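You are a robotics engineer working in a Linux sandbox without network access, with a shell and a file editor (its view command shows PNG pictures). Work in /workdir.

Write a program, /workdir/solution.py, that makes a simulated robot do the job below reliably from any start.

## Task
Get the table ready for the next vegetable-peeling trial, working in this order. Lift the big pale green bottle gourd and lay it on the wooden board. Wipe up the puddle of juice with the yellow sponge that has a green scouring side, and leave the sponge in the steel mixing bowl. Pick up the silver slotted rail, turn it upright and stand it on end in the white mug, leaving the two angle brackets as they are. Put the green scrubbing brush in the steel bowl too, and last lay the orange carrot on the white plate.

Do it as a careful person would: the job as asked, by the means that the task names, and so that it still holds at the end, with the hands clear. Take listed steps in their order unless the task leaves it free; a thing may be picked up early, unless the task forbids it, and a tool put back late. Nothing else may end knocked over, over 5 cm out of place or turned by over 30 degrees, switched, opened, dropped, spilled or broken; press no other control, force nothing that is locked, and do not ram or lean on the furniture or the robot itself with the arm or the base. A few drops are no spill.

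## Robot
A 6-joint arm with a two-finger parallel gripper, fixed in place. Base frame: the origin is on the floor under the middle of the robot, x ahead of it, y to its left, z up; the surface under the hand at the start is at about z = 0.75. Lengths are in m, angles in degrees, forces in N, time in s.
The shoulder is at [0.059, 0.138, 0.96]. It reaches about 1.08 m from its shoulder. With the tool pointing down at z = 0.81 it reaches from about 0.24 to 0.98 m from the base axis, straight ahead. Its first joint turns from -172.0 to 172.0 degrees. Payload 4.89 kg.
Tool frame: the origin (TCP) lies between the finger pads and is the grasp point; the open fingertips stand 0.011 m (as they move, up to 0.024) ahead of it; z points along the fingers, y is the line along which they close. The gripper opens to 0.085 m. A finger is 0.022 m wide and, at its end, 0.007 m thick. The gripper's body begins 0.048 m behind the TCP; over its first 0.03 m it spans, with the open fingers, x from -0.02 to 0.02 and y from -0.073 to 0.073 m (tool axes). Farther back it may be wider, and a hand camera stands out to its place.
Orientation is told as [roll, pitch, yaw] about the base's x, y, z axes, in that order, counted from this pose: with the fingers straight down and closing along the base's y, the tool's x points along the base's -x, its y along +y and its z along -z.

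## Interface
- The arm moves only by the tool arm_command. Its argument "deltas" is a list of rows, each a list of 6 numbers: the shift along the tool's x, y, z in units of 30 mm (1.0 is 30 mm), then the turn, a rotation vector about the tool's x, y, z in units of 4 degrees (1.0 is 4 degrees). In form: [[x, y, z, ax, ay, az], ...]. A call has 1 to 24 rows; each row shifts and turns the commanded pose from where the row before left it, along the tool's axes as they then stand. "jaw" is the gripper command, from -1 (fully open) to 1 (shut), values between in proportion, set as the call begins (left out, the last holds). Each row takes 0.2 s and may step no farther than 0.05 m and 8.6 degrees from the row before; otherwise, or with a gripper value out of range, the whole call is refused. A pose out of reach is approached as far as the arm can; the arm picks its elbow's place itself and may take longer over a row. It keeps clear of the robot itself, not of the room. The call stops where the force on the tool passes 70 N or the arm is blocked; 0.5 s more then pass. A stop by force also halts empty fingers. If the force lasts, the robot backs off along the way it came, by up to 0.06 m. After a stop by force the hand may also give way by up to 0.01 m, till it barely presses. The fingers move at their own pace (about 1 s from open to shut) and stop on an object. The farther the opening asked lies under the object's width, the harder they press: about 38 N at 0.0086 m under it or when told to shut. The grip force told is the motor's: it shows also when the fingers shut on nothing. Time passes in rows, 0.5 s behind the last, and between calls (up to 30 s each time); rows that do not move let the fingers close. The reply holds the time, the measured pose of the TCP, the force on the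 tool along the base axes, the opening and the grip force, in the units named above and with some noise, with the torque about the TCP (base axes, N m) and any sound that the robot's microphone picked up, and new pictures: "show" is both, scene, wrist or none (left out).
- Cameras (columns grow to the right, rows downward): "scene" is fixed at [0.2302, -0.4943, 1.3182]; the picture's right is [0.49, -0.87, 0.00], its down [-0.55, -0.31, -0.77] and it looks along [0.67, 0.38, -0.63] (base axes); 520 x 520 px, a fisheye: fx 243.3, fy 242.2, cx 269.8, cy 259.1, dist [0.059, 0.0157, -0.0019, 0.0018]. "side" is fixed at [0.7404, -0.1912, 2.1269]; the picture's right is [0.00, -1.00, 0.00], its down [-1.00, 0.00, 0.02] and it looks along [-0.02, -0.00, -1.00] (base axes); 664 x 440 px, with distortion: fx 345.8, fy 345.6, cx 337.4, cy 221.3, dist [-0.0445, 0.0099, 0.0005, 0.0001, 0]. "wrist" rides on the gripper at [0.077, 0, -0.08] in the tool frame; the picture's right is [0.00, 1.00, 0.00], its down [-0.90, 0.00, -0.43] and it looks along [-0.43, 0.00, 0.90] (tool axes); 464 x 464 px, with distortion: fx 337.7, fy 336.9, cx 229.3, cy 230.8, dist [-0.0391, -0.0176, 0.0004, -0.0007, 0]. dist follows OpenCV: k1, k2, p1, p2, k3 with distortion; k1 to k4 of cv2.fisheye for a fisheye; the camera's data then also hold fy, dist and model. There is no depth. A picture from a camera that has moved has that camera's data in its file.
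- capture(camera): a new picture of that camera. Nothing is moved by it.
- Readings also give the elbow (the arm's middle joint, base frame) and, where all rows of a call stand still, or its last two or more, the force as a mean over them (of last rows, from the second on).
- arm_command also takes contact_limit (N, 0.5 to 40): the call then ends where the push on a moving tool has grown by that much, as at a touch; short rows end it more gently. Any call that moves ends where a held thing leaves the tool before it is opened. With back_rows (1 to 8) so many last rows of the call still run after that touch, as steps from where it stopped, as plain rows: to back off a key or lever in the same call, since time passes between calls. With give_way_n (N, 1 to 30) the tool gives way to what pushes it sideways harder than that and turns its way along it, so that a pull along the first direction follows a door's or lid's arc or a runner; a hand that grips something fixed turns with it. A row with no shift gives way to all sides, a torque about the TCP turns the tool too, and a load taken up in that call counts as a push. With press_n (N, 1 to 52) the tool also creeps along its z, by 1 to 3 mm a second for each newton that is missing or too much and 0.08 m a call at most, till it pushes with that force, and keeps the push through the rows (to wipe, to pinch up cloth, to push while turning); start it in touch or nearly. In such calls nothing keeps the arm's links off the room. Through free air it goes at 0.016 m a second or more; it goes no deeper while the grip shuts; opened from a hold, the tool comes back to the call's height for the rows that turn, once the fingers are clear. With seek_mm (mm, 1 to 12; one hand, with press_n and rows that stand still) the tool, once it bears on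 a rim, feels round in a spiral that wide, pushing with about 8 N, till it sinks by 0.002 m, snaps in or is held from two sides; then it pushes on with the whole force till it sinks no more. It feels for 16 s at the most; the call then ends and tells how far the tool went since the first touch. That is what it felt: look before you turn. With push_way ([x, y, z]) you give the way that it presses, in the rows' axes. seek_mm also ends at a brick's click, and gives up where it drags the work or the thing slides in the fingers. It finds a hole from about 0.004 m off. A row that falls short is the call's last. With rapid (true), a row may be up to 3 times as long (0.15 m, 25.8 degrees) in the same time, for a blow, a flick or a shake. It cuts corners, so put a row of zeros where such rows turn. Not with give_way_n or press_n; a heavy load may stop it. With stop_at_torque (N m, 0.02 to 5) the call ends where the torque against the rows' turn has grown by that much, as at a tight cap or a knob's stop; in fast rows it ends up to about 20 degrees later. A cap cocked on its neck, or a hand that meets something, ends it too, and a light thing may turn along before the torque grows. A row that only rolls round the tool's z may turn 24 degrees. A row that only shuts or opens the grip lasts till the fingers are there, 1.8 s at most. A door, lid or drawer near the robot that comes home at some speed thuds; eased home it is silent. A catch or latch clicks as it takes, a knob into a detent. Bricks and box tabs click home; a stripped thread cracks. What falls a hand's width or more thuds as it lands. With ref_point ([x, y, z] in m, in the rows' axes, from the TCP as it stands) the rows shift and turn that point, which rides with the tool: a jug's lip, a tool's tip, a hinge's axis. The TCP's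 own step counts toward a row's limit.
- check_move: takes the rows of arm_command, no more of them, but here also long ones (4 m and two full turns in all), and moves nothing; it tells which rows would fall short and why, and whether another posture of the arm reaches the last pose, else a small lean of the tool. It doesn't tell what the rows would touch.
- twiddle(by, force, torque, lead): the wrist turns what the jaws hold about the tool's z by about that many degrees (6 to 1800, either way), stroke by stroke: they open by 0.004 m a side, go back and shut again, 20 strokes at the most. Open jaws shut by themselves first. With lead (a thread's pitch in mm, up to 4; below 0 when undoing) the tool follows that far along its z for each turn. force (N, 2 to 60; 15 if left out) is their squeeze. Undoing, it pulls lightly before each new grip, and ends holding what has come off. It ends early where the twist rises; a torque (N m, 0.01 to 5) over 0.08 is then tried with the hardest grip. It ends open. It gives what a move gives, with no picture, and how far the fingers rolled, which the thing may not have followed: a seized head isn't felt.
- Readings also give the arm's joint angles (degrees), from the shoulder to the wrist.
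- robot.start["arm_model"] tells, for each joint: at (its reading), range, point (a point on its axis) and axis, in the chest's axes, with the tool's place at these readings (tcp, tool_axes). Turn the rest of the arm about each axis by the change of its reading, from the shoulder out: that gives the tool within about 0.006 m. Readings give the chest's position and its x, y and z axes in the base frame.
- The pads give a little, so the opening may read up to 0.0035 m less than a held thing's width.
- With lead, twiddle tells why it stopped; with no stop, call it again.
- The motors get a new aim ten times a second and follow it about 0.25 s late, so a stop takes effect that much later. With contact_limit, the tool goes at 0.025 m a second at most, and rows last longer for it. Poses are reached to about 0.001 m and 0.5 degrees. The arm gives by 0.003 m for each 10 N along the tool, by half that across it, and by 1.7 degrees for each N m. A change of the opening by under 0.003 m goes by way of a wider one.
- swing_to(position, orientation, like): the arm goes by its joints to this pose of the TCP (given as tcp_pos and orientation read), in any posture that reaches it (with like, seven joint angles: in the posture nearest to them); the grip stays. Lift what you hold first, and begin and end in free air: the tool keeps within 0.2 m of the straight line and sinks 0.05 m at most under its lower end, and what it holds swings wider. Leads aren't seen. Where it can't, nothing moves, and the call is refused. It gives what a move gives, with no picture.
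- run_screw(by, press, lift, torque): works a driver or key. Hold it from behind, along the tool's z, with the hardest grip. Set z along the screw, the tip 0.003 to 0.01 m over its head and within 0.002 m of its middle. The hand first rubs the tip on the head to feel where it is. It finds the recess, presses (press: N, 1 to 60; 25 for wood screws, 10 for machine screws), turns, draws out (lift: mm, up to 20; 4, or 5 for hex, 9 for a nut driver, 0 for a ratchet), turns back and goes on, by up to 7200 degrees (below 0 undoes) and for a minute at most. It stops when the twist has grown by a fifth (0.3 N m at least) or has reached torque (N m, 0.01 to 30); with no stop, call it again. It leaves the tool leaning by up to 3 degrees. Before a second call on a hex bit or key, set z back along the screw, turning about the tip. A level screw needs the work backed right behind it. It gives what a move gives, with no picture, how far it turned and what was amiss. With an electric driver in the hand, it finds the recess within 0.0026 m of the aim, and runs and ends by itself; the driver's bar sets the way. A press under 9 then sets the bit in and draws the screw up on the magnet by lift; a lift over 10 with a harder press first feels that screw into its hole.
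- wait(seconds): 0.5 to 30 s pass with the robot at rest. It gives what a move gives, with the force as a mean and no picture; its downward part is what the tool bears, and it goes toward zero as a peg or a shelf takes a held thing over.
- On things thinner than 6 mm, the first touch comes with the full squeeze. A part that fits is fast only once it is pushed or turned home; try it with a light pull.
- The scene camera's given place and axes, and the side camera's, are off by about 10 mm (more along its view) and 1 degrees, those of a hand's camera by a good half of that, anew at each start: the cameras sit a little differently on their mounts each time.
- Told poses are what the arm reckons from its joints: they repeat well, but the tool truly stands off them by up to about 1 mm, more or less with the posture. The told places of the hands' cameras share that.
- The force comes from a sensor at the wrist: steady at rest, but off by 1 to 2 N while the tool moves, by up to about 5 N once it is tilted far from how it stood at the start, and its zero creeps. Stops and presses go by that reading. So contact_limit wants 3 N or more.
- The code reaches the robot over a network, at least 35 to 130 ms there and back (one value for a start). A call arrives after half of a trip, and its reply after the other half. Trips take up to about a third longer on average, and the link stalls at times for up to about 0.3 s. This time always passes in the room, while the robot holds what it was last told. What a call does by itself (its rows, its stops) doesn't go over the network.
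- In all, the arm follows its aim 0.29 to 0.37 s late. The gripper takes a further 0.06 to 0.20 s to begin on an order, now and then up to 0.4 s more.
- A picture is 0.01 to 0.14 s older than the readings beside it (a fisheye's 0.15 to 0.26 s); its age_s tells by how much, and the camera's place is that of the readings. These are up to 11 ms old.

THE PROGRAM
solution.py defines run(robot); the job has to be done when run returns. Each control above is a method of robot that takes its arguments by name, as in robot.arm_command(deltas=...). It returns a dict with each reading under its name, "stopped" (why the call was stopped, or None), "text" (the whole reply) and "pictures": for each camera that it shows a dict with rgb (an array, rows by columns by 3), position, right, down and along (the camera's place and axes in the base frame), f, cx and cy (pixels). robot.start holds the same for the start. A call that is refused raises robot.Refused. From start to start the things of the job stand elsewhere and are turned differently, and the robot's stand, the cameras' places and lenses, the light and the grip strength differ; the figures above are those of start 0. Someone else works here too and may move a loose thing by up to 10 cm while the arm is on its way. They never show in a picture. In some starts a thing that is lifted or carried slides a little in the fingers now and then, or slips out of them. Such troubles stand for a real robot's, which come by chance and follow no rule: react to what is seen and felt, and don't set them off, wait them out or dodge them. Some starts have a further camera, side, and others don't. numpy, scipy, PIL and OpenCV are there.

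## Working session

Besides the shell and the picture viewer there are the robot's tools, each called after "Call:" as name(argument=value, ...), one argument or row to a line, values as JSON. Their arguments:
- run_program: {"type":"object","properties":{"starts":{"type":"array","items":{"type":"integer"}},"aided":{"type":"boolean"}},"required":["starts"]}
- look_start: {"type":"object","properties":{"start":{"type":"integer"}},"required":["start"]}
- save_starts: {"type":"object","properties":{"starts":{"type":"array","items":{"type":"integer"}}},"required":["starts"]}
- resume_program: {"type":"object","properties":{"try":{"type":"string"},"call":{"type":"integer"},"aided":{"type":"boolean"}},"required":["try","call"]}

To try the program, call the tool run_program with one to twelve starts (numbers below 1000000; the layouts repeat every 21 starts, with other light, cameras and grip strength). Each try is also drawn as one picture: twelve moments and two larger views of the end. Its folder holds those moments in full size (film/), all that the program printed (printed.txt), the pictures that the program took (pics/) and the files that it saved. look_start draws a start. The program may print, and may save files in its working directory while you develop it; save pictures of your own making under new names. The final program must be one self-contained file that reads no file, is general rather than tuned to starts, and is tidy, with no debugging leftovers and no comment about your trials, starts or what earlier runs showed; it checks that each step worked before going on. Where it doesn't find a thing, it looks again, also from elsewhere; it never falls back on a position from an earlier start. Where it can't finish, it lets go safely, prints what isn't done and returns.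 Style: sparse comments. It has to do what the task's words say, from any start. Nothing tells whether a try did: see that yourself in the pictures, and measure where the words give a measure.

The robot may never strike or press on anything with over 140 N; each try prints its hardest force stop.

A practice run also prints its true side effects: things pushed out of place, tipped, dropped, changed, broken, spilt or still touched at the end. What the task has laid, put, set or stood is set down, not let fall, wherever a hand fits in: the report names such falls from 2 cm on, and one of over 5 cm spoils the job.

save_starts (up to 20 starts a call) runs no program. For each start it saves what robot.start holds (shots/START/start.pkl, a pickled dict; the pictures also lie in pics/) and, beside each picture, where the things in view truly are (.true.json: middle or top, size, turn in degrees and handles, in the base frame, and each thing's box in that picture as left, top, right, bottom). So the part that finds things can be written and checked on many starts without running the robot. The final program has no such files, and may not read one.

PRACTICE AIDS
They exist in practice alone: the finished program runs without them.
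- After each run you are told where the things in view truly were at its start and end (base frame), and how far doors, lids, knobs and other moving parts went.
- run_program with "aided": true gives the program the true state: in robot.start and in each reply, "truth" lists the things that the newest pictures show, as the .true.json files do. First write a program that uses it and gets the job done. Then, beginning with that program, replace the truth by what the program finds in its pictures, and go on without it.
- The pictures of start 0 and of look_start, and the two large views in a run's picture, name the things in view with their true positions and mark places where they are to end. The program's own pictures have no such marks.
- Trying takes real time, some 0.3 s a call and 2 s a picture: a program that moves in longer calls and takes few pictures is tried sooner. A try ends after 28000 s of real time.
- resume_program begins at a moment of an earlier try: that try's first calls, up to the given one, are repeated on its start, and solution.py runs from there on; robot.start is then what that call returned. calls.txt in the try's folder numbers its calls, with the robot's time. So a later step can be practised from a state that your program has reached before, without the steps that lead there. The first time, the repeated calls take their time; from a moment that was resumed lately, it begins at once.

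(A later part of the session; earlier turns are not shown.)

```bash
cd /workdir; cat src/c_shapes.py
```

```text
# ---------------------------------------------------------------- the things and how they look

def ring(radius, z, x=0.0, y=0.0, count=40):
    angles = np.linspace(0, 2 * np.pi, count, endpoint=False)
    return np.column_stack([x + radius * np.cos(angles), y + radius * np.sin(angles), np.full(count, z)])


def ball(x, y, z, radius):
    return np.vstack([ring(radius * np.cos(a), z + radius * np.sin(a), x, y, 28) for a in np.radians(np.arange(-75, 76, 15))])


def slab(xs, ys, zs, corner=0.0):
    return np.vstack([ring(corner, z, x, y, 12 if corner else 1) for z in zs
                      for x in (xs[0] + corner, xs[1] - corner) for y in (ys[0] + corner, ys[1] - corner)])


def chain(balls):
    return [np.vstack([ball(*a), ball(*b)]) for a, b in zip(balls, balls[1:])]


def lime(view):
    return np.minimum(-0.2 - view.red, 0.3 - view.blue)


def green(view):
    return np.minimum.reduce([-0.36 - view.red, view.blue - 0.08, 0.62 - view.blue])


def orange(view):
    return np.minimum(view.red - 0.25, view.bright + 1.2)


def wood(view):
    return np.minimum.reduce([view.blue - 0.2, 0.52 - view.blue, 2 * (view.red + 0.17), 4 * (0.06 - view.red), view.bright + 0.5])


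def grey(view):
    return np.minimum.reduce([view.blue - 0.36, -3 * (view.red + 0.1), 3 * (view.red + 0.5)])


def steel(view):
    """Grey, or the brown of the table as it is mirrored in steel."""
    return np.minimum(-4 * (view.red + 0.08), np.maximum(grey(view), np.minimum(view.blue + 0.1, -0.3 - view.bright)))


def white(view):
    return np.minimum(grey(view), view.bright - 0.15)


def green_with_bristles(view):
    body = grow(grow((green(view) > 0) & view.free, -1), 1)
    bristles = (grey(view) > 0) & view.free & grow(body, 70) & ~body
    field = np.zeros(view.shape)
    for patch in blobs(ndimage.binary_fill_holes(grow(grow(body | bristles, 5), -5)), 300):
        field[patch] = 0.15 < bristles[patch].mean() < 0.7
    return blur(field, 1) - 0.5


class Shape:
    """A thing as convex parts over its footing; height is the level at which its plan is matched."""

    def __init__(self, colour, parts, height, period, bright=(-2.0, 2.0), least=0.75, rim=1.0, slack=0.003):
        self.colour, self.parts, self.height, self.period = colour, parts, height, period
        self.bright, self.least, self.rim, self.slack = bright, least, rim, slack
        self.reach = max(np.hypot(part[:, 0], part[:, 1]).max() for part in parts)
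        self.top = max(part[:, 2].max() for part in parts)

    def convinces(self, fit):
        return fit.score > self.least and self.bright[0] < fit.bright < self.bright[1]


GOURD_BALLS = np.array([[-91, 2, 49, 50.5], [-61, -2, 46.5, 50], [-31, -3, 45, 48.5], [-1, -2.6, 42, 46],
                        [29, -1.8, 41.5, 41.5], [60, -1.5, 40, 39.4], [90, 0.5, 37, 39]]) / 1000
CARROT_BALLS = np.array([[-68, 0, 16, 16], [-10, 0, 13, 13], [45, 0, 8, 8], [80, 0, 3, 3]]) / 1000
BRUSH_PLAN = np.array([[-62, 15], [-56, 20], [20, 26], [36, 24], [50, 16], [62, 3]]) / 1000
CELL = 0.002
MUG_RADIUS, MUG_HEIGHT = 0.039, 0.095
BOWL_RADIUS, BOWL_HEIGHT = 0.109, 0.1
BOWL_WALL = np.array([[0, 2], [38, 2], [60, 13], [80, 33], [95, 60], [105, 97], [110, 100]]) / 1000
BOARD_HALF, BOARD_HEIGHT = np.array([0.17, 0.12]), 0.022
PLATE_FLOOR = 0.009

RAIL_BAR = slab((-0.075, 0.075), (-0.01, 0.01), (0, 0.02))
BRACKETS = [slab((-0.0385, 0.0415), sorted((side * 0.011, side * far)), (0, z))
            for side in (-1, 1) for far, z in ((0.051, 0.004), (0.015, 0.04))]
SHAPES = {
    "gourd": Shape(lime, chain(GOURD_BALLS), 0.044, 360),
    "board": Shape(wood, [slab((-0.17, 0.17), (-0.12, 0.12), (0.018, BOARD_HEIGHT), 0.012)], BOARD_HEIGHT, 180),
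    "sponge": Shape(green, [slab((-0.0475, 0.0475), (-0.0325, 0.0325), (0.026, 0.031), 0.007)], 0.03, 180, (-2.0, -0.2)),
    "brush": Shape(green, [np.array([[x, side * y, z] for x, y in BRUSH_PLAN for side in (-1, 1) for z in (0.02, 0.031)]),
                           slab((-0.057, 0.044), (-0.013, 0.013), (0.03, 0.061), 0.012)], 0.035, 360, (-0.45, 2.0), 0.7),
    "fallen brush": Shape(green_with_bristles, [slab((-0.057, 0.057), (-0.029, 0.029), (0.018, 0.034), 0.016)], 0.026, 180,
                          (-0.34, 2.0), 0.6, slack=0.008),
    "carrot": Shape(orange, chain(CARROT_BALLS), 0.012, 360),
    "plate": Shape(white, [ring(0.114, 0.024, count=72)], 0.024, 0),
    "bowl": Shape(steel, [ring(BOWL_RADIUS, BOWL_HEIGHT - 0.001, count=72)], BOWL_HEIGHT, 0, (-0.9, 0.1), rim=0.02),
    "mug": Shape(grey, [np.vstack([ring(MUG_RADIUS, MUG_HEIGHT), ring(MUG_RADIUS - 0.002, 0.004)])], 0.05, 0),
    "rail in brackets": Shape(grey, [RAIL_BAR] + BRACKETS, 0.012, 180, least=0.58),
    "brackets": Shape(grey, BRACKETS, 0.006, 180),
    "rail": Shape(grey, [RAIL_BAR], 0.012, 180, least=0.65),
    "rail upright": Shape(grey, [slab((-0.012, 0.012), (-0.012, 0.012), (0, 0.15))], 0.15, 0),
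}


class Thing:
    def __init__(self, name, p, yaw):
        self.name, self.p, self.yaw = name, np.array(p, float), yaw
        self.score = self.seen = self.bright = self.merit = 0.0

    def world(self, local):
        return self.p + np.asarray(local, float) @ turn(UP, self.yaw).T

    def local(self, points):
        return (np.asarray(points, float) - self.p) @ turn(UP, self.yaw)

    def bears_out(self, old):
        """A match that falls on the old place needs less evidence than one elsewhere."""
        near = flat_distance(self.p, old.p) < SHAPES[self.name].slack + 0.004 and abs(wrap(self.yaw - old.yaw)) < 8
        return near and self.name == old.name and self.score > 0.5


def silhouette(view, thing, spacing=4.0):
    """Points of the thing on its outline in a view, the outline's normals there, and the parts' polygons."""
    found = []
    for part in SHAPES[thing.name].parts:
        pixels = view.pixels(thing.world(part))
        order = cv2.convexHull(pixels.astype(np.float32), returnPoints=False)[:, 0]
        corners, solid = pixels[order], part[order]
        edges = np.roll(corners, -1, 0) - corners
        lengths = np.linalg.norm(edges, axis=1) + 1e-9
        normals = edges[:, ::-1] * [1, -1] / lengths[:, None]
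        walked = np.concatenate([[0], np.cumsum(lengths)])
        stops = np.arange(0, walked[-1], spacing)
        k = np.searchsorted(walked, stops, side="right") - 1
        share = ((stops - walked[k]) / lengths[k])[:, None]
        found.append((solid[k] + share * (np.roll(solid, -1, 0) - solid)[k], corners[k] + share * edges[k], normals[k],
                      corners, normals))
    points, directions = [], []
    for index, (solid, pixels, normal, _, _) in enumerate(found):
        keep = np.ones(len(solid), bool)
        for other, (_, _, _, corners, normals) in enumerate(found):
            if other != index:
                keep &= ((pixels + 0.7 * normal) @ normals.T - (corners * normals).sum(1)).max(1) > 0
        points.append(solid[keep])
        directions.append(normal[keep])
    return np.vstack(points), np.vstack(directions), [entry[3] for entry in found]


def refine(view, field, thing):
    """Slides a thing until its outline lies on the edge of its colour, and scores the match."""
    shape = SHAPES[thing.name]
    metre = view.focus[0] / np.linalg.norm(thing.p - view.place)
    for reach in (0.022, 0.014, 0.008, 0.005, 0.004, None):
        points, normals, polygons = silhouette(view, thing)
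        if len(points) < 12:
            return None
        pixels = view.pixels(thing.world(points))
        offsets = np.arange(-1, 1.01, 0.05) * max(3.0, max(reach or 0, shape.slack) * metre)
        lines = pixels[:, None] + offsets[:, None] * normals[:, None]
        values, free = sample(field, lines), sample(view.free, lines) > 0.99
        crossing = (values[:, :-1] > 0) & (values[:, 1:] <= 0) & free[:, :-1] & free[:, 1:]
        k = np.where(crossing, np.abs(offsets[:-1]), np.inf).argmin(1)
        rows = np.arange(len(k))
        hit = crossing[rows, k]
        if hit.sum() < 10:
            return None
        if reach is None:
            break
        a, b = values[rows, k][hit], values[rows, k + 1][hit]
        gap = offsets[k][hit] + a / (a - b) * (offsets[1] - offsets[0])
        nudged = [Thing(thing.name, thing.p + shift, thing.yaw + swing)
                  for shift, swing in (([0.001, 0, 0], 0), ([0, 0.001, 0], 0), (0, 1.0 if shape.period else 0))]
        slope = np.column_stack([((view.pixels(n.world(points)) - pixels) * normals).sum(1)[hit] for n in nudged]
                                + [np.ones(hit.sum())])
        change = np.zeros(4)
        for _ in range(3):
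            weight = 1 / (1 + ((gap - slope @ change) / (0.4 * offsets[-1])) ** 2)
            change = np.linalg.solve(slope.T @ (slope * weight[:, None]) + np.diag([0.05, 0.05, 0.05, 0.3 * len(gap)]),
                                     slope.T @ (gap * weight))
        thing = Thing(thing.name, thing.p + [change[0] / 1000, change[1] / 1000, 0], thing.yaw + change[2])
    visible = free[:, len(offsets) // 2]
    depth = cv2.distanceTransform(paint(view, polygons).astype(np.uint8), cv2.DIST_L2, 3)
    inside = (depth > 2) & view.free
    tested = inside & (depth < shape.rim * metre)
    if tested.sum() < 20 or not visible.any():
        return None
    blends_in = (values > 0).all(1) * (shape.colour in (grey, steel, white))
    shaded = np.ptp(sample(view.bright, lines), axis=1) > 0.2
    thing.seen = visible.mean()
    thing.score = (hit + blends_in * (0.25 + 0.65 * shaded))[visible].mean() * (field[tested] > 0).mean() ** 2
    thing.bright = np.median(view.bright[inside])
    thing.merit = thing.score + 0.5 * thing.seen - 0.4 * np.linalg.norm(thing.p - view.place)
    return thing


def seeds(view, field, name, centre, half):
    """The few places and turns at which a thing's plan best matches its colour."""
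    shape, step = SHAPES[name], 0.005
    points = grid(centre, np.add(half, shape.reach), step, centre[2] + shape.height)
    pixels = view.pixels(points)
    votes = (2 * sample(field > 0, pixels) - 1) * (sample(view.free, pixels) > 0.99)
    if (votes > 0).sum() < 15:
        return []
    size = int(shape.reach / step) + 5
    yaws = np.arange(0, shape.period or 1, 15)
    scores = []
    for yaw in yaws:
        plan = np.zeros((2 * size + 1,) * 2, np.uint8)
        for part in shape.parts:
            cells = np.round((part @ turn(UP, yaw).T)[:, 1::-1] / step).astype(np.int32) + size
            cv2.fillConvexPoly(plan, cv2.convexHull(cells), 1)
        rim = grow(plan, 3) & (plan == 0)
        kernel = (plan / plan.sum() - rim / rim.sum()).astype(np.float32)
        scores.append(cv2.filter2D(votes, -1, kernel, borderType=cv2.BORDER_CONSTANT))
    best, turned = np.max(scores, 0), np.argmax(scores, 0)
    found = []
    for _ in range(4):
        i, j = np.unravel_index(best.argmax(), best.shape)
        if best[i, j] < 0.55:
            break
        for flip in (0, 180) if shape.period == 360 else (0,):
            found.append(Thing(name, at_height(points[i, j], centre[2]), float(yaws[turned[i, j]] + flip)))
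        best[np.linalg.norm(points - points[i, j], axis=-1) < max(0.04, 0.6 * shape.reach)] = 0
    return found


def solid(name):
    """Convex parts that hold all of a thing, down to its footing."""
    if name == "bowl":
        return [np.vstack([ring(radius + 0.003, z) for radius, z in BOWL_WALL])]
    if name in ("board", "sponge", "brush", "fallen brush"):
        return [np.vstack([part, part * [1, 1, 0]]) for part in SHAPES[name].parts]
    return SHAPES[name].parts


def shadows(view, things):
    parts = [thing.world(part) for thing in things for part in solid(thing.name)]
    return paint(view, [view.hull(part) for part in parts if ((part - view.place) @ view.axes[:, 2]).min() > 0.01])


def juice(view, centre, half, things):
    """Patches of juice on the table as arrays of points, largest first, and the points that were in sight."""
    points = grid(centre, half, CELL, TABLE + 0.001)
    pixels = view.pixels(points)
    clear = sample(view.without(shadows(view, things), 2).free, pixels) > 0.99
    red, blue, bright = (sample(blur(layer, 1), pixels) for layer in (view.red, view.blue, view.bright))
    dry = clear & (sample(view.table, pixels) > 0.5)
    if dry.sum() < 200:
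        return [], points[clear]
    tint = red + 0.25 * blue
    tint -= np.median(tint[dry])
    wet = clear & (tint > 0.07) & (red < 0.22) & (blue < 0.3) & (bright < -0.05) & (bright > -0.9)
    glint = clear & (blue > 0.22) & (red > -0.3) & (bright > -0.3)
    wet = grow(grow(wet, -1), 1)
    wet = ndimage.binary_propagation(wet, mask=wet | (glint & grow(wet, 8)))
    return [points[ndimage.binary_fill_holes(patch)] for patch in blobs(wet, 6)], points[clear]
```

```bash
cd /workdir; cat src/d_plan.py
```

```text
# ---------------------------------------------------------------- keeping clear

def box_balls(half_x, half_y, heights, radius):
    return np.array([[x * (half_x - radius), y * (half_y - radius), z, radius]
                     for x in (-1, -0.5, 0, 0.5, 1) for y in (-1, 1) for z in heights])


def hand_balls(width):
    tip, half = fingertip(width), width / 2
    knuckle = max(0.058, half + 0.03)
    finger = [(0.007, half + 0.004, tip - 0.004, 0.004), (0.004, half + 0.007, tip - 0.018, 0.008),
              (0.008, half + 0.01, tip - 0.038, 0.011), (0.008, knuckle - 0.012, -0.05, 0.013),
              (0.008, knuckle - 0.02, -0.075, 0.015)]
    body = [(0, 0, -0.088, 0.04), (0, 0, -0.13, 0.045), (0, 0, -0.18, 0.05), (-0.045, 0, -0.115, 0.025),
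            (0.083, 0, -0.093, 0.027), (0.05, 0, -0.12, 0.025)]
    return np.array([(i * x, j * y, z, r) for x, y, z, r in finger for i in (-1, 1) for j in (-1, 1)] + body)


BALLS = {
    "gourd": GOURD_BALLS,
    "sponge": box_balls(0.0475, 0.0325, (0.01, 0.022), 0.01),
    "rail": np.array([[x, 0, 0.01, 0.012] for x in np.linspace(-0.063, 0.063, 8)]),
    "brush": box_balls(0.062, 0.024, (0.012, 0.05), 0.012),
    "carrot": CARROT_BALLS,
}
WALLS = {
    "bowl": np.column_stack([BOWL_WALL, np.full(len(BOWL_WALL), 0.002)]),
    "plate": np.array([[0, 5, 4], [70, 5, 4], [113, 23, 2]]) / 1000,
    "mug": np.array([[0, 4, 3], [36, 4, 3], [37, 93, 2.5]]) / 1000,
}
ROBOT_FOOT = [(np.array([-0.3, -0.3, 0.0]), np.array([0.19, 0.3, 0.8])),
              (np.array([-0.03, -0.09, 0.0]), np.array([0.15, 0.09, 1.04]))]
HANDLE_PLACES = ring(0.069, 0.055, count=24)
WRIST_RADIUS = 0.07
NAMES = ("gourd", "sponge", "brush", "carrot", "rail", "board", "plate", "bowl", "mug")
HOLDERS = {"gourd": "board", "sponge": "bowl", "rail": "mug", "brush": "bowl", "carrot": "plate"}
POSTURES = {"rail": ["rail in brackets", "rail"], "brush": ["brush", "fallen brush"]}
TABLE_MIDDLE, TABLE_HALF = np.array([0.68, 0.0, TABLE]), (0.48, 0.85)


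def box_gap(points, low, high):
    beyond = np.maximum(low - points, points - high)
    return np.linalg.norm(np.maximum(beyond, 0), axis=-1) + np.minimum(beyond.max(-1), 0)


def chain_gap(points, balls):
    """Distance to the surface swept by a row of balls, each given by its coordinates and its radius."""
    start, span = balls[:-1], np.diff(balls, axis=0)
    offset = points[..., None, :] - start[:, :-1]
    share = np.clip((offset * span[:, :-1]).sum(-1) / (span[:, :-1] ** 2).sum(-1), 0, 1)
    distance = np.linalg.norm(offset - share[..., None] * span[:, :-1], axis=-1)
    return (distance - start[:, -1] - share * span[:, -1]).min(-1)


def thing_gap(thing, points):
    local = thing.local(points)
    if thing.name in ("gourd", "carrot"):
        return chain_gap(local, BALLS[thing.name])
    if thing.name in WALLS:
        return chain_gap(np.stack([np.hypot(local[..., 0], local[..., 1]), local[..., 2]], -1), WALLS[thing.name])
    return np.min([box_gap(local, part.min(0) * [1, 1, 0], part.max(0)) for part in SHAPES[thing.name].parts], 0)


class Scene:
    """The things as they were last seen."""

    def __init__(self):
        self.things = {}
        self.stowed = {}
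        self.lost = set(NAMES)
        self.handled = set()
        self.handle = np.ones(len(HANDLE_PLACES), bool)
        self.table_edge = None

    def chart(self, views):
        points = grid(TABLE_MIDDLE, np.add(TABLE_HALF, 0.15), 0.01, TABLE)
        bare = np.any([sample(view.table & (view.bright > -0.7), view.pixels(points)) > 0.99 for view in views], 0)
        self.table_edge = cv2.convexHull(points[grow(grow(bare, -3), 3)][:, :2].astype(np.float32))

    def inland(self, p):
        """How far a point is inside the table's edge."""
        return cv2.pointPolygonTest(self.table_edge, (float(p[0]), float(p[1])), True)

    def gap(self, points, skip=()):
        gap = np.min([box_gap(points, *box) for box in ROBOT_FOOT], 0)
        for name, thing in self.things.items():
            shape = SHAPES[thing.name]
            near = box_gap(points - thing.p, -shape.reach, [shape.reach, shape.reach, shape.top]) < 0.13
            if name in skip or not near.any():
                continue
            gap[near] = np.minimum(gap[near], thing_gap(thing, points[near]))
            if name == "mug":
                for place in HANDLE_PLACES[self.handle]:
                    loop = np.array([[*(thing.p + place * [0.87, 0.87, z]), 0.017] for z in (0.6, 1.3)])
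                    gap[near] = np.minimum(gap[near], chain_gap(points[near], loop))
        return gap

    def clearance(self, qs, balls, skip=()):
        """For each arm posture, the least gap of hand and wrist to the things, and their least height."""
        frames = [arm_frames(q) for q in qs]
        points = np.array([np.vstack([p + balls[:, :3] @ axes.T, wrist]) for p, axes, wrist in frames])
        radii = np.concatenate([balls[:, 3], np.full(3, WRIST_RADIUS)])
        return (self.gap(points, skip) - radii).min(1), (points[..., 2] - radii).min(1) - TABLE

    def strain(self, poses, balls, skip=(), room=0.012):
        """A penalty for a straight run through poses that is tight or stretched; infinite if it is blocked."""
        steps = [straight_path(*a, *b)(s) for a, b in zip(poses, poses[1:]) for s in (0.25, 0.5, 0.75)]
        qs = []
        for pose in poses + steps:
            qs.append(joints_for(*pose))
            if qs[-1] is None:
                return np.inf
        gap, height = (values.min() for values in self.clearance(qs, balls, skip))
        qs = np.array(qs)
        if gap < 0.0005 or height < 0.0005 or np.ptp(qs[:, 5]) > 120:
            return np.inf
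        return 4 * max(0, 1 - gap / room) ** 2 + max(0, 24 - qs[:, 2].min()) / 10 + max(0, 24 - qs[:, 4].min()) / 10

    def support(self, p):
        board, plate = self.things.get("board"), self.things.get("plate")
        if board and np.all(np.abs(board.local(p)[:2]) < BOARD_HALF):
            return TABLE + BOARD_HEIGHT
        if plate and flat_distance(p, plate.p) < 0.1:
            return TABLE + PLATE_FLOOR
        return TABLE

    def fits(self, view, name):
        """The convincing matches for a thing in a view: near its last place, or anywhere if it is lost."""
        old = None if name in self.lost else self.things[name]
        if name not in GRIPS:
            small = [thing for other, thing in self.things.items() if other in GRIPS and other not in self.lost]
            view = view.without(shadows(view, small), 4)
        found = []
        for shape in POSTURES.get(name, [name])[:2 if name in self.handled else 1]:
            field, level = SHAPES[shape].colour(view), SHAPES[shape].height * UP
            if old:
                starts = seeds(view, field, shape, old.p, 0.13) + [Thing(shape, old.p, old.yaw)]
            else:
                starts = seeds(view, field, shape, TABLE_MIDDLE, TABLE_HALF)
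            for start in starts:
                fit = refine(view, field, start)
                if fit and name in GRIPS and abs(self.support(fit.p) - fit.p[2]) > 0.002:
                    p = view.on_plane(view.pixels(fit.p + level), self.support(fit.p) + level[2]) - level
                    fit = refine(view, field, Thing(shape, p, fit.yaw))
                if fit and self.inland(fit.p) > -0.02 and (SHAPES[shape].convinces(fit) or (old and fit.bears_out(old))):
                    found.append(fit)
        return found

    def unmoved(self, view, name):
        old = self.things[name]
        fit = refine(view, SHAPES[old.name].colour(view), old)
        return fit is not None and fit.bears_out(old)

    def note(self, view, name, sought=False):
        """Updates a thing from a view and tells whether it was seen. A sought thing may be partly hidden."""
        old, lost = self.things.get(name), name in self.lost
        if not (lost or sought or view.sees(old.p + SHAPES[old.name].height * UP)):
            return False
        fits = [fit for fit in self.fits(view, name)
                if fit.seen > (0.35 if sought and (fit.score > 0.92 or not lost) else 0.65)]
        if not fits:
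            return False
        fit = max(fits, key=lambda fit: fit.score + 0.1 * fit.seen)
        moved = old is None or flat_distance(old.p, fit.p) > 0.012
        if sought or lost or fit.merit > old.merit or (moved and fit.score > 0.87):
            self.things[name] = fit
            self.lost.discard(name)
            if moved and name == "mug":
                self.handle[:] = True
            for content, holder in self.stowed.items():
                if holder == name:
                    self.things[content].p[:2] += (fit.p - old.p)[:2]
            if fit.name == "rail in brackets":
                self.things["brackets"] = Thing("brackets", fit.p, fit.yaw)
        return True

    def refresh(self, view, names):
        for name in names:
            if name not in self.stowed:
                self.note(view, name)
        if "mug" not in self.lost and view.sees(self.things["mug"].p + 0.05 * UP):
            bare = grow(view.table & view.free, -2)
            self.handle &= sample(bare, view.pixels(self.things["mug"].p + HANDLE_PLACES)) < 0.99

    def lose(self, name, p):
        self.things[name] = Thing(name, at_height(p, TABLE), 0.0)
        self.stowed.pop(name, None)
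        self.lost.add(name)


# ---------------------------------------------------------------- choosing poses

class Grip:
    """Where a thing is gripped, in its own frame, and the leans and openings to choose from, the best first."""

    def __init__(self, point, shut, held, openings, ahead=(0,), aside=(0,), twists=(0,), flips=(0, 180), shifts=(0,)):
        self.point, self.shut, self.held, self.openings = np.array(point), shut, held, openings
        self.ahead, self.aside, self.twists, self.flips, self.shifts = ahead, aside, twists, flips, shifts


GRIPS = {
    "gourd": Grip((0.047, -0.0016, 0.04), 0.0, (0.05, 0.084), (OPEN,), ahead=(0, 4, 8, -8, -16),
                  aside=(0, 8, -8, 16, -16, 22, -22, 28, -28), flips=(0,)),
    "sponge": Grip((0.0, 0.0, 0.026), 0.045, (0.03, 0.06), (OPEN, 0.074), ahead=(0, -12, 12), shifts=(0, 0.012, -0.012)),
    "rail": Grip((-0.068, 0.0, 0.029), 0.0, (0.014, 0.024), (0.045, 0.032), ahead=(20, 30, 10)),
    "brush": Grip((-0.007, 0.0, 0.061), 0.0, (0.015, 0.075), (0.06, 0.042), ahead=(0, -12, -24, 12), aside=(0, 10, -10)),
    "fallen brush": Grip((0.0, 0.0, 0.025), 0.0, (0.05, 0.075), (OPEN,), ahead=(0, -12, -24, 12), shifts=(0, 0.015, -0.015)),
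    "carrot": Grip((-0.025, 0.0, 0.014), 0.0, (0.012, 0.04), (0.055, 0.044), twists=(0, 16, -16),
                   ahead=(0, 12, -12, 24, -24, 32, -32, -40, -48), aside=(0, 9, -9, 18, -18)),
}
GOURD_SAG = 30.0
HOVER = 0.13
SPECK = 6


class Load:
    """A thing in the hand, described in the tool's frame."""

    def __init__(self, name, thing, p, axes):
        self.name, self.origin = name, (p, axes)
        self.attitude = axes.T @ turn(UP, thing.yaw)
        self.foot = axes.T @ (thing.p - p)

    @property
    def balls(self):
        return np.column_stack([self.in_tool(BALLS[self.name][:, :3]), BALLS[self.name][:, 3]])

    @property
    def carried(self):
        balls = self.balls
        if self.name == "gourd":
            balls[:, :3] = balls[:, :3] @ turn([0, 1, 0], -GOURD_SAG).T
        return balls

    def droop(self, degrees):
        swing = turn([0, 1, 0], degrees)
        self.attitude, self.foot = swing @ self.attitude, swing @ self.foot

    def in_tool(self, local):
        return self.foot + np.asarray(local) @ self.attitude.T

    def thing(self, p, axes):
        return Thing(self.name, p + axes @ self.foot, bearing(axes @ self.attitude[:, 0]))

    def hidden(self, view):
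        """The part of a picture that the load takes up."""
        mask = paint(view, [view.hull(view.tcp + self.in_tool(part) @ view.tool.T) for part in solid(self.name)])
        if self.name != "rail":
            mask |= grow(grow(SHAPES[self.name].colour(view) > 0, -2), 2) & grow(mask, 50)
        return mask


def cheapest(options, judge):
    """The outcome of the option whose own cost plus the penalty that the judge gives it is least."""
    least, best = np.inf, None
    for cost, *option in sorted(options, key=lambda entry: entry[0]):
        if cost >= least:
            break
        penalty, outcome = judge(*option)
        if cost + penalty < least:
            least, best = cost + penalty, outcome
    return best


def effort(q, pose):
    goal = joints_for(*pose)
    return np.inf if goal is None else np.abs(goal - q).max() / 120


def backed(pose, distance):
    return pose[0] - distance * pose[1][:, 2], pose[1]


def raised(pose, height):
    return pose[0] + height * UP, pose[1]


def plan_look(scene, q, target, distance, balls, gaze=GAZE, yaws=range(-135, 181, 45)):
    outward = bearing(target - SHOULDER)
    options = []
    for yaw, lean in itertools.product(yaws, range(-24, 49, 12)):
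        axes = tool_axes(outward + yaw, lean, outward)
        slant = np.degrees(np.arccos(-(axes @ gaze)[2]))
        options.append((max(slant, 14) / 14, (target - axes @ (gaze * distance + LENS), axes)))
    return cheapest(options, lambda pose: (effort(q, pose) + scene.strain([pose], balls, room=0.04), pose))


def plan_grasp(scene, q, name, ahead=None):
    """The pose and opening for gripping a thing, and how the thing will lie once the pads have squared it."""
    seen = scene.things[name]
    grip = GRIPS.get(seen.name, GRIPS[name])
    ahead = grip.ahead[0] if ahead is None else ahead
    options = []
    for flip, lean, aside, twist, shift, opening in itertools.product(
            grip.flips, grip.ahead, grip.aside, grip.twists, grip.shifts, grip.openings):
        cost = abs(lean - ahead) / 12 + abs(aside) / 7 + abs(twist) / 8 + abs(shift) * 80 + grip.openings.index(opening)
        options.append((cost, flip, lean, aside, twist, shift, opening))

    def judge(flip, lean, aside, twist, shift, opening):
        thing = Thing(name, seen.p, seen.yaw + flip * (SHAPES[seen.name].period == 180))
        yaw = seen.yaw + flip + twist
        axes = turn(heading(yaw), aside) @ tool_axes(yaw, lean)
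        p = thing.world(grip.point + [shift, 0, 0])
        shut = hand_balls(max(grip.held[0], grip.shut))
        tips = np.vstack([hand_balls(opening)[:4], shut[:4]])
        p[2] = max(p[2], thing.p[2] + 0.0025 - ((tips[:, :3] @ axes.T)[:, 2] - tips[:, 3]).min())
        penalty = effort(q, backed((p, axes), HOVER))
        if np.isfinite(penalty):
            penalty += scene.strain([backed((p, axes), HOVER), backed((p, axes), 0.04), (p, axes)], hand_balls(opening), [name])
        if np.isfinite(penalty):
            penalty += scene.strain([(p, axes)], shut, [name], room=0.004) if plan_lift(name, thing, (p, axes)) else np.inf
        pivot = thing.world(grip.point)
        squared = Thing(name, pivot + turn(UP, twist) @ (thing.p - pivot), thing.yaw + twist)
        return penalty, ((p, axes), opening, squared)

    return cheapest(options, judge)


def plan_lift(name, thing, pose):
    """The poses through which a gripped thing is lifted clear."""
    if name == "gourd":
        first = (pose[0] + 0.07 * UP - 0.035 * heading(thing.yaw), pose[1])
    else:
        first = raised(pose, 0.055)
    for inward in (0.0, 0.025):
        top = (first[0] + 0.06 * UP - inward * heading(bearing(pose[0] - SHOULDER)), pose[1])
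        if joints_for(*first) is not None and joints_for(*top) is not None:
            return [first, top]
    return None


def plan_sidestep(scene, load, first, top, balls):
    """A low shift that brings a load over free table, off the edge and off other things, before it goes higher."""
    def judge(shift):
        below = first[0] + shift + load.balls[:, :3] @ first[1].T
        below[:, 2] = TABLE + 0.02
        risk = 40 * max(0, 0.15 - min(map(scene.inland, below))) + 50 * max(0, 0.04 - scene.gap(below).min())
        return risk + scene.strain([first] + [(p + shift, axes) for p, axes in (first, top)], balls), shift

    onward = unit(at_height(scene.things[HOLDERS[load.name]].p - first[0], 0))
    options = [(far * (14 - 6 * heading(way) @ onward), far * heading(way))
               for far in (0.05, 0.09, 0.13, 0.17) for way in range(0, 360, 30)]
    shift = None if load.name == "gourd" else cheapest([(0, 0 * UP)] + options, judge)
    return 0 * UP if shift is None else shift


def resting_pose(scene, load, holder, attitude, offset=0.0):
    """The tool pose at which the load, turned to an attitude and lowered over a holder's middle, first touches."""
    axes = attitude @ load.attitude.T
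    centres = load.balls[:, :3] @ axes.T
    p = at_height(holder.p + offset - (centres.max(0) + centres.min(0)) / 2, TABLE - (centres[:, 2] - load.balls[:, 3]).min())
    heights = np.arange(0.13, 0, -0.002)
    touching = (scene.gap(p + centres + heights[:, None, None] * UP) - load.balls[:, 3]).min(1) <= 0
    return p + UP * heights[touching.argmax() if touching.any() else -1], axes


def plan_placing(scene, q, load, holder_name, opening):
    """The poses for putting a load into or onto a holder: on view, above it, at rest, and drawn back."""
    holder = scene.things[holder_name]
    outward = bearing(holder.p - SHOULDER)
    if load.name == "gourd":
        options = [(abs(off) / 10, turn(UP, holder.yaw + flip + off), 0.0) for flip in (0, 180) for off in (0, 15, -15, 30, -30)]
    elif load.name == "rail":
        # A rail can only droop away from the hand, so it is aimed a little short of the mug's middle.
        options = [(abs(abs(off) - 80) / 40, turn(UP, outward + off + 180) @ turn([0, 1, 0], 90), -0.007 * heading(outward + off))
                   for off in range(-150, 151, 10)]
    else:
        options = [(lean / 8 + abs(out) * 60, turn(heading(outward - 90), lean) @ turn(UP, yaw), out * heading(outward))
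                   for yaw in range(0, 360, 20) for lean in range(0, 49, 8) for out in (0.0, -0.015, 0.015)]

    def judge(attitude, offset):
        axes = attitude @ load.attitude.T
        if not np.isfinite(effort(q, (holder.p + offset + 0.08 * UP - axes @ load.foot, axes))):
            return np.inf, None
        rest = resting_pose(scene, load, holder, attitude, offset)
        if load.name == "gourd":
            above = (rest[0] + 0.075 * UP - 0.035 * attitude[:, 0], axes)
            view, away = raised(above, 0.055), backed(rest, 0.12)
        elif load.name == "rail":
            above = raised(rest, 0.115)
            view = (above[0] + 0.01 * UP - 0.17 * unit(axes[:, 2] * [1, 1, 0]), axes @ turn([0, 1, 0], -22))
            away = backed(rest, 0.09)
        else:
            above = backed(raised(rest, 0.035), 0.02)
            view, away = backed(above, 0.13), backed(rest, 0.17)
        skip = [holder_name] if holder_name in ("board", "plate") else []
        penalty = effort(q, view) + scene.strain([view, above, raised(rest, -0.004), away], hand_balls(opening), skip)
        if np.isfinite(penalty) and load.name != "gourd":
            penalty += scene.strain([view, above], load.carried, room=0.008)
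        return penalty, (view, above, rest, away)

    return cheapest(options, judge)


def plan_route(scene, q0, q1, balls, floor):
    """A path by the joints, arched as much as it takes to pass over everything."""
    marks = np.linspace(0, 1, 21)
    best = None
    for rise in (0, 3, 6, 10, 15, 22, 30):
        def path(s, rise=rise):
            return q0 + s * (q1 - q0) - rise * np.sqrt(abs(np.sin(np.pi * s))) ** 1.5 * np.array([0, 1, 0, 1, 0, 0])

        gap, height = scene.clearance([path(s) for s in marks], balls)
        places = np.array([arm_frames(path(s))[0] for s in marks])
        shortfall = 0.0
        for values, wanted in ((gap, 0.03), (height, floor)):
            ramps = [values[end] + 0.3 * np.linalg.norm((places - places[end])[:, :2], axis=1) for end in (0, -1)]
            shortfall = max(shortfall, (np.minimum(np.minimum(*ramps), wanted) - values).max())
        if best is None or shortfall < best[0] - 0.002:
            best = shortfall, path, gap[1:-1].min() - min(0, gap[0], gap[-1])
        if shortfall < 0.005:
            break
    return best[1] if best[2] > 0 else None


def plan_strokes(scene, q, load, wet):
    """Lengthwise strokes of the sponge, as pairs of tool poses, that together pass over the most juice."""
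    balls = np.vstack([hand_balls(GRIPS["sponge"].shut), load.balls])
    board = scene.things.get("board")
    middle = at_height(wet.mean(0), TABLE)
    options = []
    for yaw in (board.yaw if board else 0) + np.arange(0, 180, 30):
        along, across = ((wet - middle) @ heading(yaw + off) for off in (0, 90))
        stops = np.arange(along.min() - 0.05, along.max() + 0.05, 0.004)
        lanes = np.arange(across.min() - 0.024, across.max() + 0.024, 0.003)
        sides = [turn(UP, yaw + flip) @ load.attitude.T for flip in (0, 180)]
        axes = min(sides, key=lambda axes: effort(q, (middle - axes @ load.foot, axes)))
        tcp = middle - axes @ load.foot + lanes[:, None, None] * heading(yaw + 90) + stops[:, None] * heading(yaw)
        free = (scene.gap(tcp[:, :, None] + balls[:, :3] @ axes.T) - balls[:, 3]).min(-1) > 0.0005
        runs = []
        for k, lane in enumerate(lanes):
            labels, count = ndimage.label(free[k])
            for label in range(1, count + 1):
                first, last = stops[labels == label][[0, -1]]
                rubbed = np.minimum(last, along + 0.042) - np.maximum(first, along - 0.042)
                runs.append((lane, first, last, (rubbed > 0.015) & (np.abs(across - lane) < 0.027)))
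        todo = np.any([run[3] for run in runs], 0) if runs else np.zeros(len(wet), bool)
        strokes, cleared = [], 0
        while todo.sum() >= SPECK and len(strokes) < 4:
            edge = np.flatnonzero(todo)[across[todo].argmin()]
            lane, first, last, covered = max((run for run in runs if run[3][edge]), key=lambda run: (
                (run[3] & todo).sum(), -np.abs(across[run[3] & todo] - run[0]).max()))
            ends = np.clip([along[covered].min() - 0.02, along[covered].max() + 0.02], first, last)
            strokes.append([(middle - axes @ load.foot + lane * heading(yaw + 90) + end * heading(yaw), axes)
                            for end in ends[::(-1) ** len(strokes)]])
            cleared += (covered & todo).sum()
            todo &= ~covered
        if strokes and all(joints_for(*pose) is not None for stroke in strokes for pose in stroke):
            options.append((cleared - 12 * len(strokes) - 6 * effort(q, strokes[0][0]), strokes))
    return max(options, key=lambda option: option[0])[1] if options else []
```

```bash
cd /workdir; cat src/e_job.py
```

```text
# ---------------------------------------------------------------- the job

# Reach and bearing of the place looked at, the camera's distance, and the tool's yaw and lean.
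SURVEY = [(0.59, 36, 0.59, 36, -8), (0.88, 30, 0.45, 90, 20), (0.56, -5, 0.38, 80, 0), (0.59, 6, 0.59, 6, -8),
          (0.3, -10, 0.42, -10, -12), (0.59, -24, 0.59, -24, -8), (0.56, -5, 0.38, -100, 0), (0.92, -28, 0.5, -90, 24),
          (0.72, -38, 0.5, -38, 20), (0.59, -54, 0.59, -54, -8)]
SEARCH_PLACES = [at_height(SHOULDER, TABLE) + reach * heading(way)
                 for reach, ways in ((0.4, (-55, -10, 35)), (0.68, (-50, -20, 10, 40)), (0.92, (-40, -20, 0, 20, 40)))
                 for way in ways]
ATTEMPTS = 5


class Job:
    def __init__(self, robot):
        self.robot, self.arm = robot, Arm(robot)
        self.mount, self.scene = Mount(), Scene()
        self.load = None
        self.view = None
        self.puddle = None
        self.wet = None

    # ---- going about

    def balls(self):
        hand = hand_balls(self.arm.width)
        return np.vstack([hand, self.load.carried]) if self.load else hand

    def grips(self, name):
        least, most = GRIPS[name].held
        return least < self.arm.width < most and self.arm.squeeze > 2.5

    def release_width(self):
        return OPEN if self.load.name == "sponge" else min(OPEN, self.arm.width + 0.026)

    def release(self):
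        self.arm.jaw(self.release_width())
        self.load = None

    def check(self, stopped=None):
        if self.load and not self.grips(self.load.name):
            name, self.load = self.load.name, None
            self.scene.lose(name, self.arm.p)
            raise Trouble(f"the {name} slipped out of the fingers")
        if stopped:
            raise Trouble(stopped)

    def move(self, pose, speed=0.15):
        self.check(self.arm.move(*pose, speed=speed))

    def feel(self, pose, **options):
        push = self.arm.feel(*pose, **options)
        self.check()
        return push

    def travel(self, pose, floor=0.11):
        path = plan_route(self.scene, self.arm.q, joints_for(*pose), self.balls(), floor)
        if path is None:
            raise Trouble("there is no free way for the hand")
        self.check(self.arm.follow(lambda s: arm_frames(path(s))[:2]) or self.arm.settle(*pose))

    def rise(self):
        """Takes the hand up and out of whatever it was doing."""
        arm = self.arm
        if not self.load and arm.width < 0.04:
            arm.jaw(0.045)
        height = TABLE + 0.2 - arm.p[2]
        if height > 0.01:
            inward = -heading(bearing(arm.p - SHOULDER))
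            poses = [(arm.p + height * (UP + share * inward), arm.axes) for share in (0, 0.3, 0.6, -0.3)]
            pose = next((pose for pose in poses if joints_for(*pose) is not None), poses[0])
            arm.move(*pose, speed=0.1)
        if not self.load:
            arm.jaw(OPEN)

    # ---- looking

    def snap(self):
        picture = self.robot.capture(camera="wrist")["pictures"]["wrist"]
        view = View(picture, self.mount, self.arm.p, self.arm.axes, self.arm.width)
        return view.without(self.load.hidden(view), 8) if self.load else view

    def look(self, sought=None):
        """Takes a picture, updates the known things in it, and tells whether the sought one is among them."""
        self.view = self.snap()
        self.scene.refresh(self.view, [name for name in NAMES if name in self.scene.things and name != sought])
        return sought is not None and self.scene.note(self.view, sought, sought=True)

    def look_at(self, target, distance, sought=None):
        gaze = unit([-0.05, 0, 1]) if self.load else GAZE
        pose = plan_look(self.scene, self.arm.q, target, distance, self.balls(), gaze)
        if pose is None:
            return False
        self.travel(pose)
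        return self.look(sought)

    def survey(self):
        poses = []
        for reach, way, distance, yaw, lean in SURVEY:
            axes = tool_axes(yaw, lean, way)
            poses.append((at_height(SHOULDER, TABLE) + reach * heading(way) - axes @ (GAZE * distance + LENS), axes))
        views = []
        for pose in sorted([poses, poses[::-1]], key=lambda order: effort(self.arm.q, order[0]))[0]:
            self.travel(pose, floor=0.15)
            views.append(self.snap())
        calibrate(self.mount, views)
        self.scene.chart(views)
        for view in views:
            self.scene.refresh(view, NAMES)
        for name in NAMES:
            self.locate(name)
        patches = [patch for view in views for patch in self.juice(view, TABLE_MIDDLE, TABLE_HALF)[:1]]
        self.puddle = max(patches, key=len, default=None)

    def search(self, name):
        """Looks for a thing where it last was, then all over the table."""
        self.scene.lost.add(name)
        old = self.scene.things.get(name)
        first = [at_height(old.p, TABLE)] if old else []
        for place in first + sorted(SEARCH_PLACES, key=lambda place: flat_distance(place, old.p if old else self.arm.p)):
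            if self.look_at(place, 0.45, name):
                return
        raise Trouble(f"the {name} is not to be seen")

    def locate(self, name):
        if name in self.scene.lost:
            self.search(name)
        return self.scene.things[name]

    def juice(self, view, centre, half):
        return juice(view, centre, half, self.scene.things.values())[0]

    # ---- picking up and setting down

    def hover(self, name, ahead):
        """Goes over a thing and plans the grip on a fresh sight of it."""
        arm = self.arm
        sighted = False
        for _ in range(ATTEMPTS):
            self.locate(name)
            grasp = plan_grasp(self.scene, arm.q, name, ahead)
            if grasp is None:
                raise Trouble(f"there is no room to grip the {name}")
            hover = backed(grasp[0], HOVER)
            if sighted and np.linalg.norm(hover[0] - arm.p) < 0.015 and angle_between(hover[1], arm.axes) < 15:
                return grasp
            self.travel(hover)
            sighted = self.look(name)
            if not sighted:
                self.scene.lost.add(name)
        raise Trouble(f"the {name} cannot be made out from above")

    def close_in(self, name, ahead):
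        """Brings the fingers just short of a thing that is seen to be still in its place."""
        doubted = None
        for _ in range(ATTEMPTS):
            pose, opening, thing = self.hover(name, ahead)
            if opening < OPEN:
                self.arm.jaw(opening)
            self.move(backed(pose, 0.06), speed=0.12)
            if self.scene.unmoved(self.snap(), name) or (doubted and flat_distance(doubted.p, thing.p) < 0.007):
                return pose, opening, thing
            doubted = thing
            self.move(backed(pose, HOVER))
            self.arm.jaw(OPEN)
            self.look(name)
        raise Trouble(f"the {name} does not stay in its place")

    def pick(self, name, ahead=None):
        arm, scene = self.arm, self.scene
        if self.load:
            return
        pose, opening, thing = self.close_in(name, ahead)
        hover = backed(pose, HOVER)
        scene.handled.add(name)
        if self.feel(pose, push=4.0) is not None and np.linalg.norm(arm.p - pose[0]) > 0.004:
            self.move(hover)
            raise Trouble(f"the fingers met something on the way to the {name}")
        arm.jaw(GRIPS[name].shut)
        if not self.grips(name):
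            arm.jaw(opening)
            self.move(hover)
            raise Trouble(f"the fingers did not close on the {name}")
        self.load = Load(name, thing, arm.p, arm.axes)
        del scene.things[name]
        first, top = plan_lift(name, thing, pose)
        self.move(first, speed=0.05)
        shift = plan_sidestep(scene, self.load, first, top, self.balls())
        if shift.any():
            self.move((first[0] + shift, first[1]), speed=0.1)
        self.move((top[0] + shift, top[1]), speed=0.1)

    def aim(self, holder):
        """Goes to where the holder is in view and plans the placing on a fresh sight of it."""
        arm, name = self.arm, self.load.name
        sighted = False
        for _ in range(ATTEMPTS):
            self.locate(holder)
            plan = plan_placing(self.scene, arm.q, self.load, holder, self.release_width())
            if plan is None:
                raise Trouble(f"there is no room to put the {name} down")
            if sighted and np.linalg.norm(plan[0][0] - arm.p) < 0.04 and angle_between(plan[0][1], arm.axes) < 25:
                return plan
            self.travel(plan[0], floor=0.04 if name == "gourd" else 0.11)
            sighted = name == "gourd" or self.look(holder)
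            if not sighted:
                self.scene.lost.add(holder)
        raise Trouble(f"the {holder} cannot be made out")

    def put(self, holder):
        """Lowers the load onto a holder until it rests there, lets go and draws back."""
        arm, load = self.arm, self.load
        view, above, rest, away = self.aim(holder)
        self.move(above, speed=0.12)
        hanging = arm.force
        if load.name == "gourd":
            self.move(raised(rest, 0.015), speed=0.04)
            self.feel(raised(rest, -0.035), push=12.0, unloaded=hanging)
        else:
            push = self.feel(raised(rest, -0.04), push=1.2)
            if push is None or arm.p[2] - rest[0][2] > 0.025:
                self.move(above)
                self.move(view)
                if load.name == "rail" and push is not None:
                    load.droop(8)
                raise Trouble(f"the {load.name} did not come to rest where the {holder} should bear it")
        placed = load.thing(arm.p, arm.axes)
        if load.name == "rail":
            placed = Thing("rail upright", placed.p - 0.075 * UP, 0.0)
        elif holder == "bowl":
            placed.p[2] = min(placed.p[2], TABLE + 0.007 + 0.03 * (load.name == "brush"))
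        self.scene.things[load.name], self.scene.stowed[load.name] = placed, holder
        self.release()
        self.move((away[0] + arm.p - rest[0], away[1]), speed=0.1)
        arm.jaw(OPEN)

    def deliver(self, name, ahead=None):
        if name not in self.scene.stowed:
            self.pick(name, ahead)
            self.put(HOLDERS[name])

    def confirm_on(self, name, holder, reach):
        """Sees afresh that a thing lies on a flat holder, near enough to its middle."""
        scene = self.scene
        del scene.stowed[name]
        if not self.look_at(scene.things[holder].p, 0.45, name):
            self.search(name)
        if not scene.note(self.view, holder, sought=True):
            self.search(holder)
        if np.any(np.abs(scene.things[holder].local(scene.things[name].p)[:2]) > reach):
            raise Trouble(f"the {name} does not lie well on the {holder}")
        scene.stowed[name] = holder

    def confirm_in(self, name, holder, reach):
        """Sees afresh that the holder stands round the place where a thing was let go."""
        scene = self.scene
        placed = scene.things[name].p.copy()
        if not (self.look(holder) or self.look_at(scene.things[holder].p, 0.4, holder)):
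            self.search(holder)
        inside = flat_distance(placed, scene.things[holder].p) < reach
        if holder == "bowl":
            mouth = paint(self.view, [self.view.hull(scene.things[holder].world(ring(BOWL_RADIUS, BOWL_HEIGHT)))])
            inside &= (np.maximum(green(self.view), lime(self.view))[mouth] > 0).mean() > 0.03
        if not inside:
            scene.lose(name, placed)
            raise Trouble(f"the {name} is not in the {holder}")

    # ---- the steps

    def lay_gourd(self):
        self.deliver("gourd")
        self.confirm_on("gourd", "board", (0.06, 0.05))

    def find_puddle(self):
        places = [] if self.puddle is None else [self.puddle.mean(0)]
        for place in places + SEARCH_PLACES:
            self.look_at(place, 0.34)
            patches = self.juice(self.view, place, 0.1 if places and place is places[0] else 0.25)
            if patches and len(patches[0]) > 100:
                return np.vstack([patch for patch in patches if flat_distance(patch.mean(0), patches[0].mean(0)) < 0.06])
        raise Trouble("no puddle is to be seen")

    def juice_left(self):
        middle = self.puddle.mean(0)
        self.look_at(middle, 0.3)
        patches = [patch for patch in self.juice(self.view, middle, 0.1)
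                   if np.linalg.norm(self.puddle - patch.mean(0), axis=1).min() < 0.008]
        hidden = self.wet[~self.view.sees(self.wet)]
        return np.vstack(patches + [hidden])

    def rub(self, strokes):
        arm = self.arm
        self.travel(raised(strokes[0][0], 0.05), floor=0.07)
        for start, end in strokes:
            self.move(raised(start, 0.018), speed=0.12)
            self.feel(raised(start, -0.012), push=1.0)
            count = int(np.ceil(flat_distance(start[0], end[0]) / 0.014))
            row = [*(arm.axes.T @ at_height(end[0] - arm.p, 0) / count / 0.03), 0, 0, 0]
            self.check(arm.send([[0] * 6] + [row] * count, press_n=4.0, push_way=[float(v) for v in -arm.axes[2]]))
            self.move((arm.p + 0.018 * UP, arm.axes))
        self.move((arm.p + 0.07 * UP, arm.axes))

    def wipe(self):
        if self.wet is None:
            self.wet = self.puddle = self.find_puddle()
        self.pick("sponge")
        for _ in range(ATTEMPTS):
            strokes = plan_strokes(self.scene, self.arm.q, self.load, self.wet)
            if not strokes:
                break
            self.rub(strokes)
            self.wet = self.juice_left()
            if len(self.wet) < 0.01 * len(self.puddle):
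                return
        if len(self.wet) > 0.1 * len(self.puddle):
            raise Trouble("juice is left on the table")

    def stow_sponge(self):
        self.deliver("sponge")
        self.confirm_in("sponge", "bowl", 0.06)

    def stand_rail(self):
        self.deliver("rail")
        self.confirm_in("rail", "mug", 0.035)

    def stow_brush(self):
        beyond = flat_distance(self.locate("bowl").p, SHOULDER) - 0.88
        self.deliver("brush", ahead=-np.clip(170 * beyond, 0, 24))
        self.confirm_in("brush", "bowl", 0.06)

    def lay_carrot(self):
        self.deliver("carrot")
        self.confirm_on("carrot", "plate", 0.045)

    def attempt(self, step):
        for _ in range(ATTEMPTS):
            try:
                step()
                return True
            except (Trouble, self.robot.Refused) as trouble:
                print(f"Trouble: {trouble}.")
                self.rise()
        return False

    def let_go(self):
        """Sets what is still in the hand back where it came from."""
        try:
            if self.load:
                origin = self.load.origin
                self.travel(raised(origin, 0.11), floor=0.04)
                self.feel(raised(origin, -0.02), push=12.0 if self.load.name == "gourd" else 2.0)
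                self.release()
                self.move(backed((self.arm.p, self.arm.axes), 0.08))
        except (Trouble, self.robot.Refused) as trouble:
            print(f"Trouble: {trouble}.")
        self.rise()


def run(robot):
    job = Job(robot)
    steps = [("finding the things", job.survey), ("gourd on the board", job.lay_gourd), ("puddle wiped up", job.wipe),
             ("sponge in the bowl", job.stow_sponge), ("rail upright in the mug", job.stand_rail),
             ("brush in the bowl", job.stow_brush), ("carrot on the plate", job.lay_carrot)]
    while steps and job.attempt(steps[0][1]):
        print(f"Done: {steps.pop(0)[0]}.")
    job.let_go()
    if steps:
        print("Not done: " + ", ".join(label for label, _ in steps) + ".")
```

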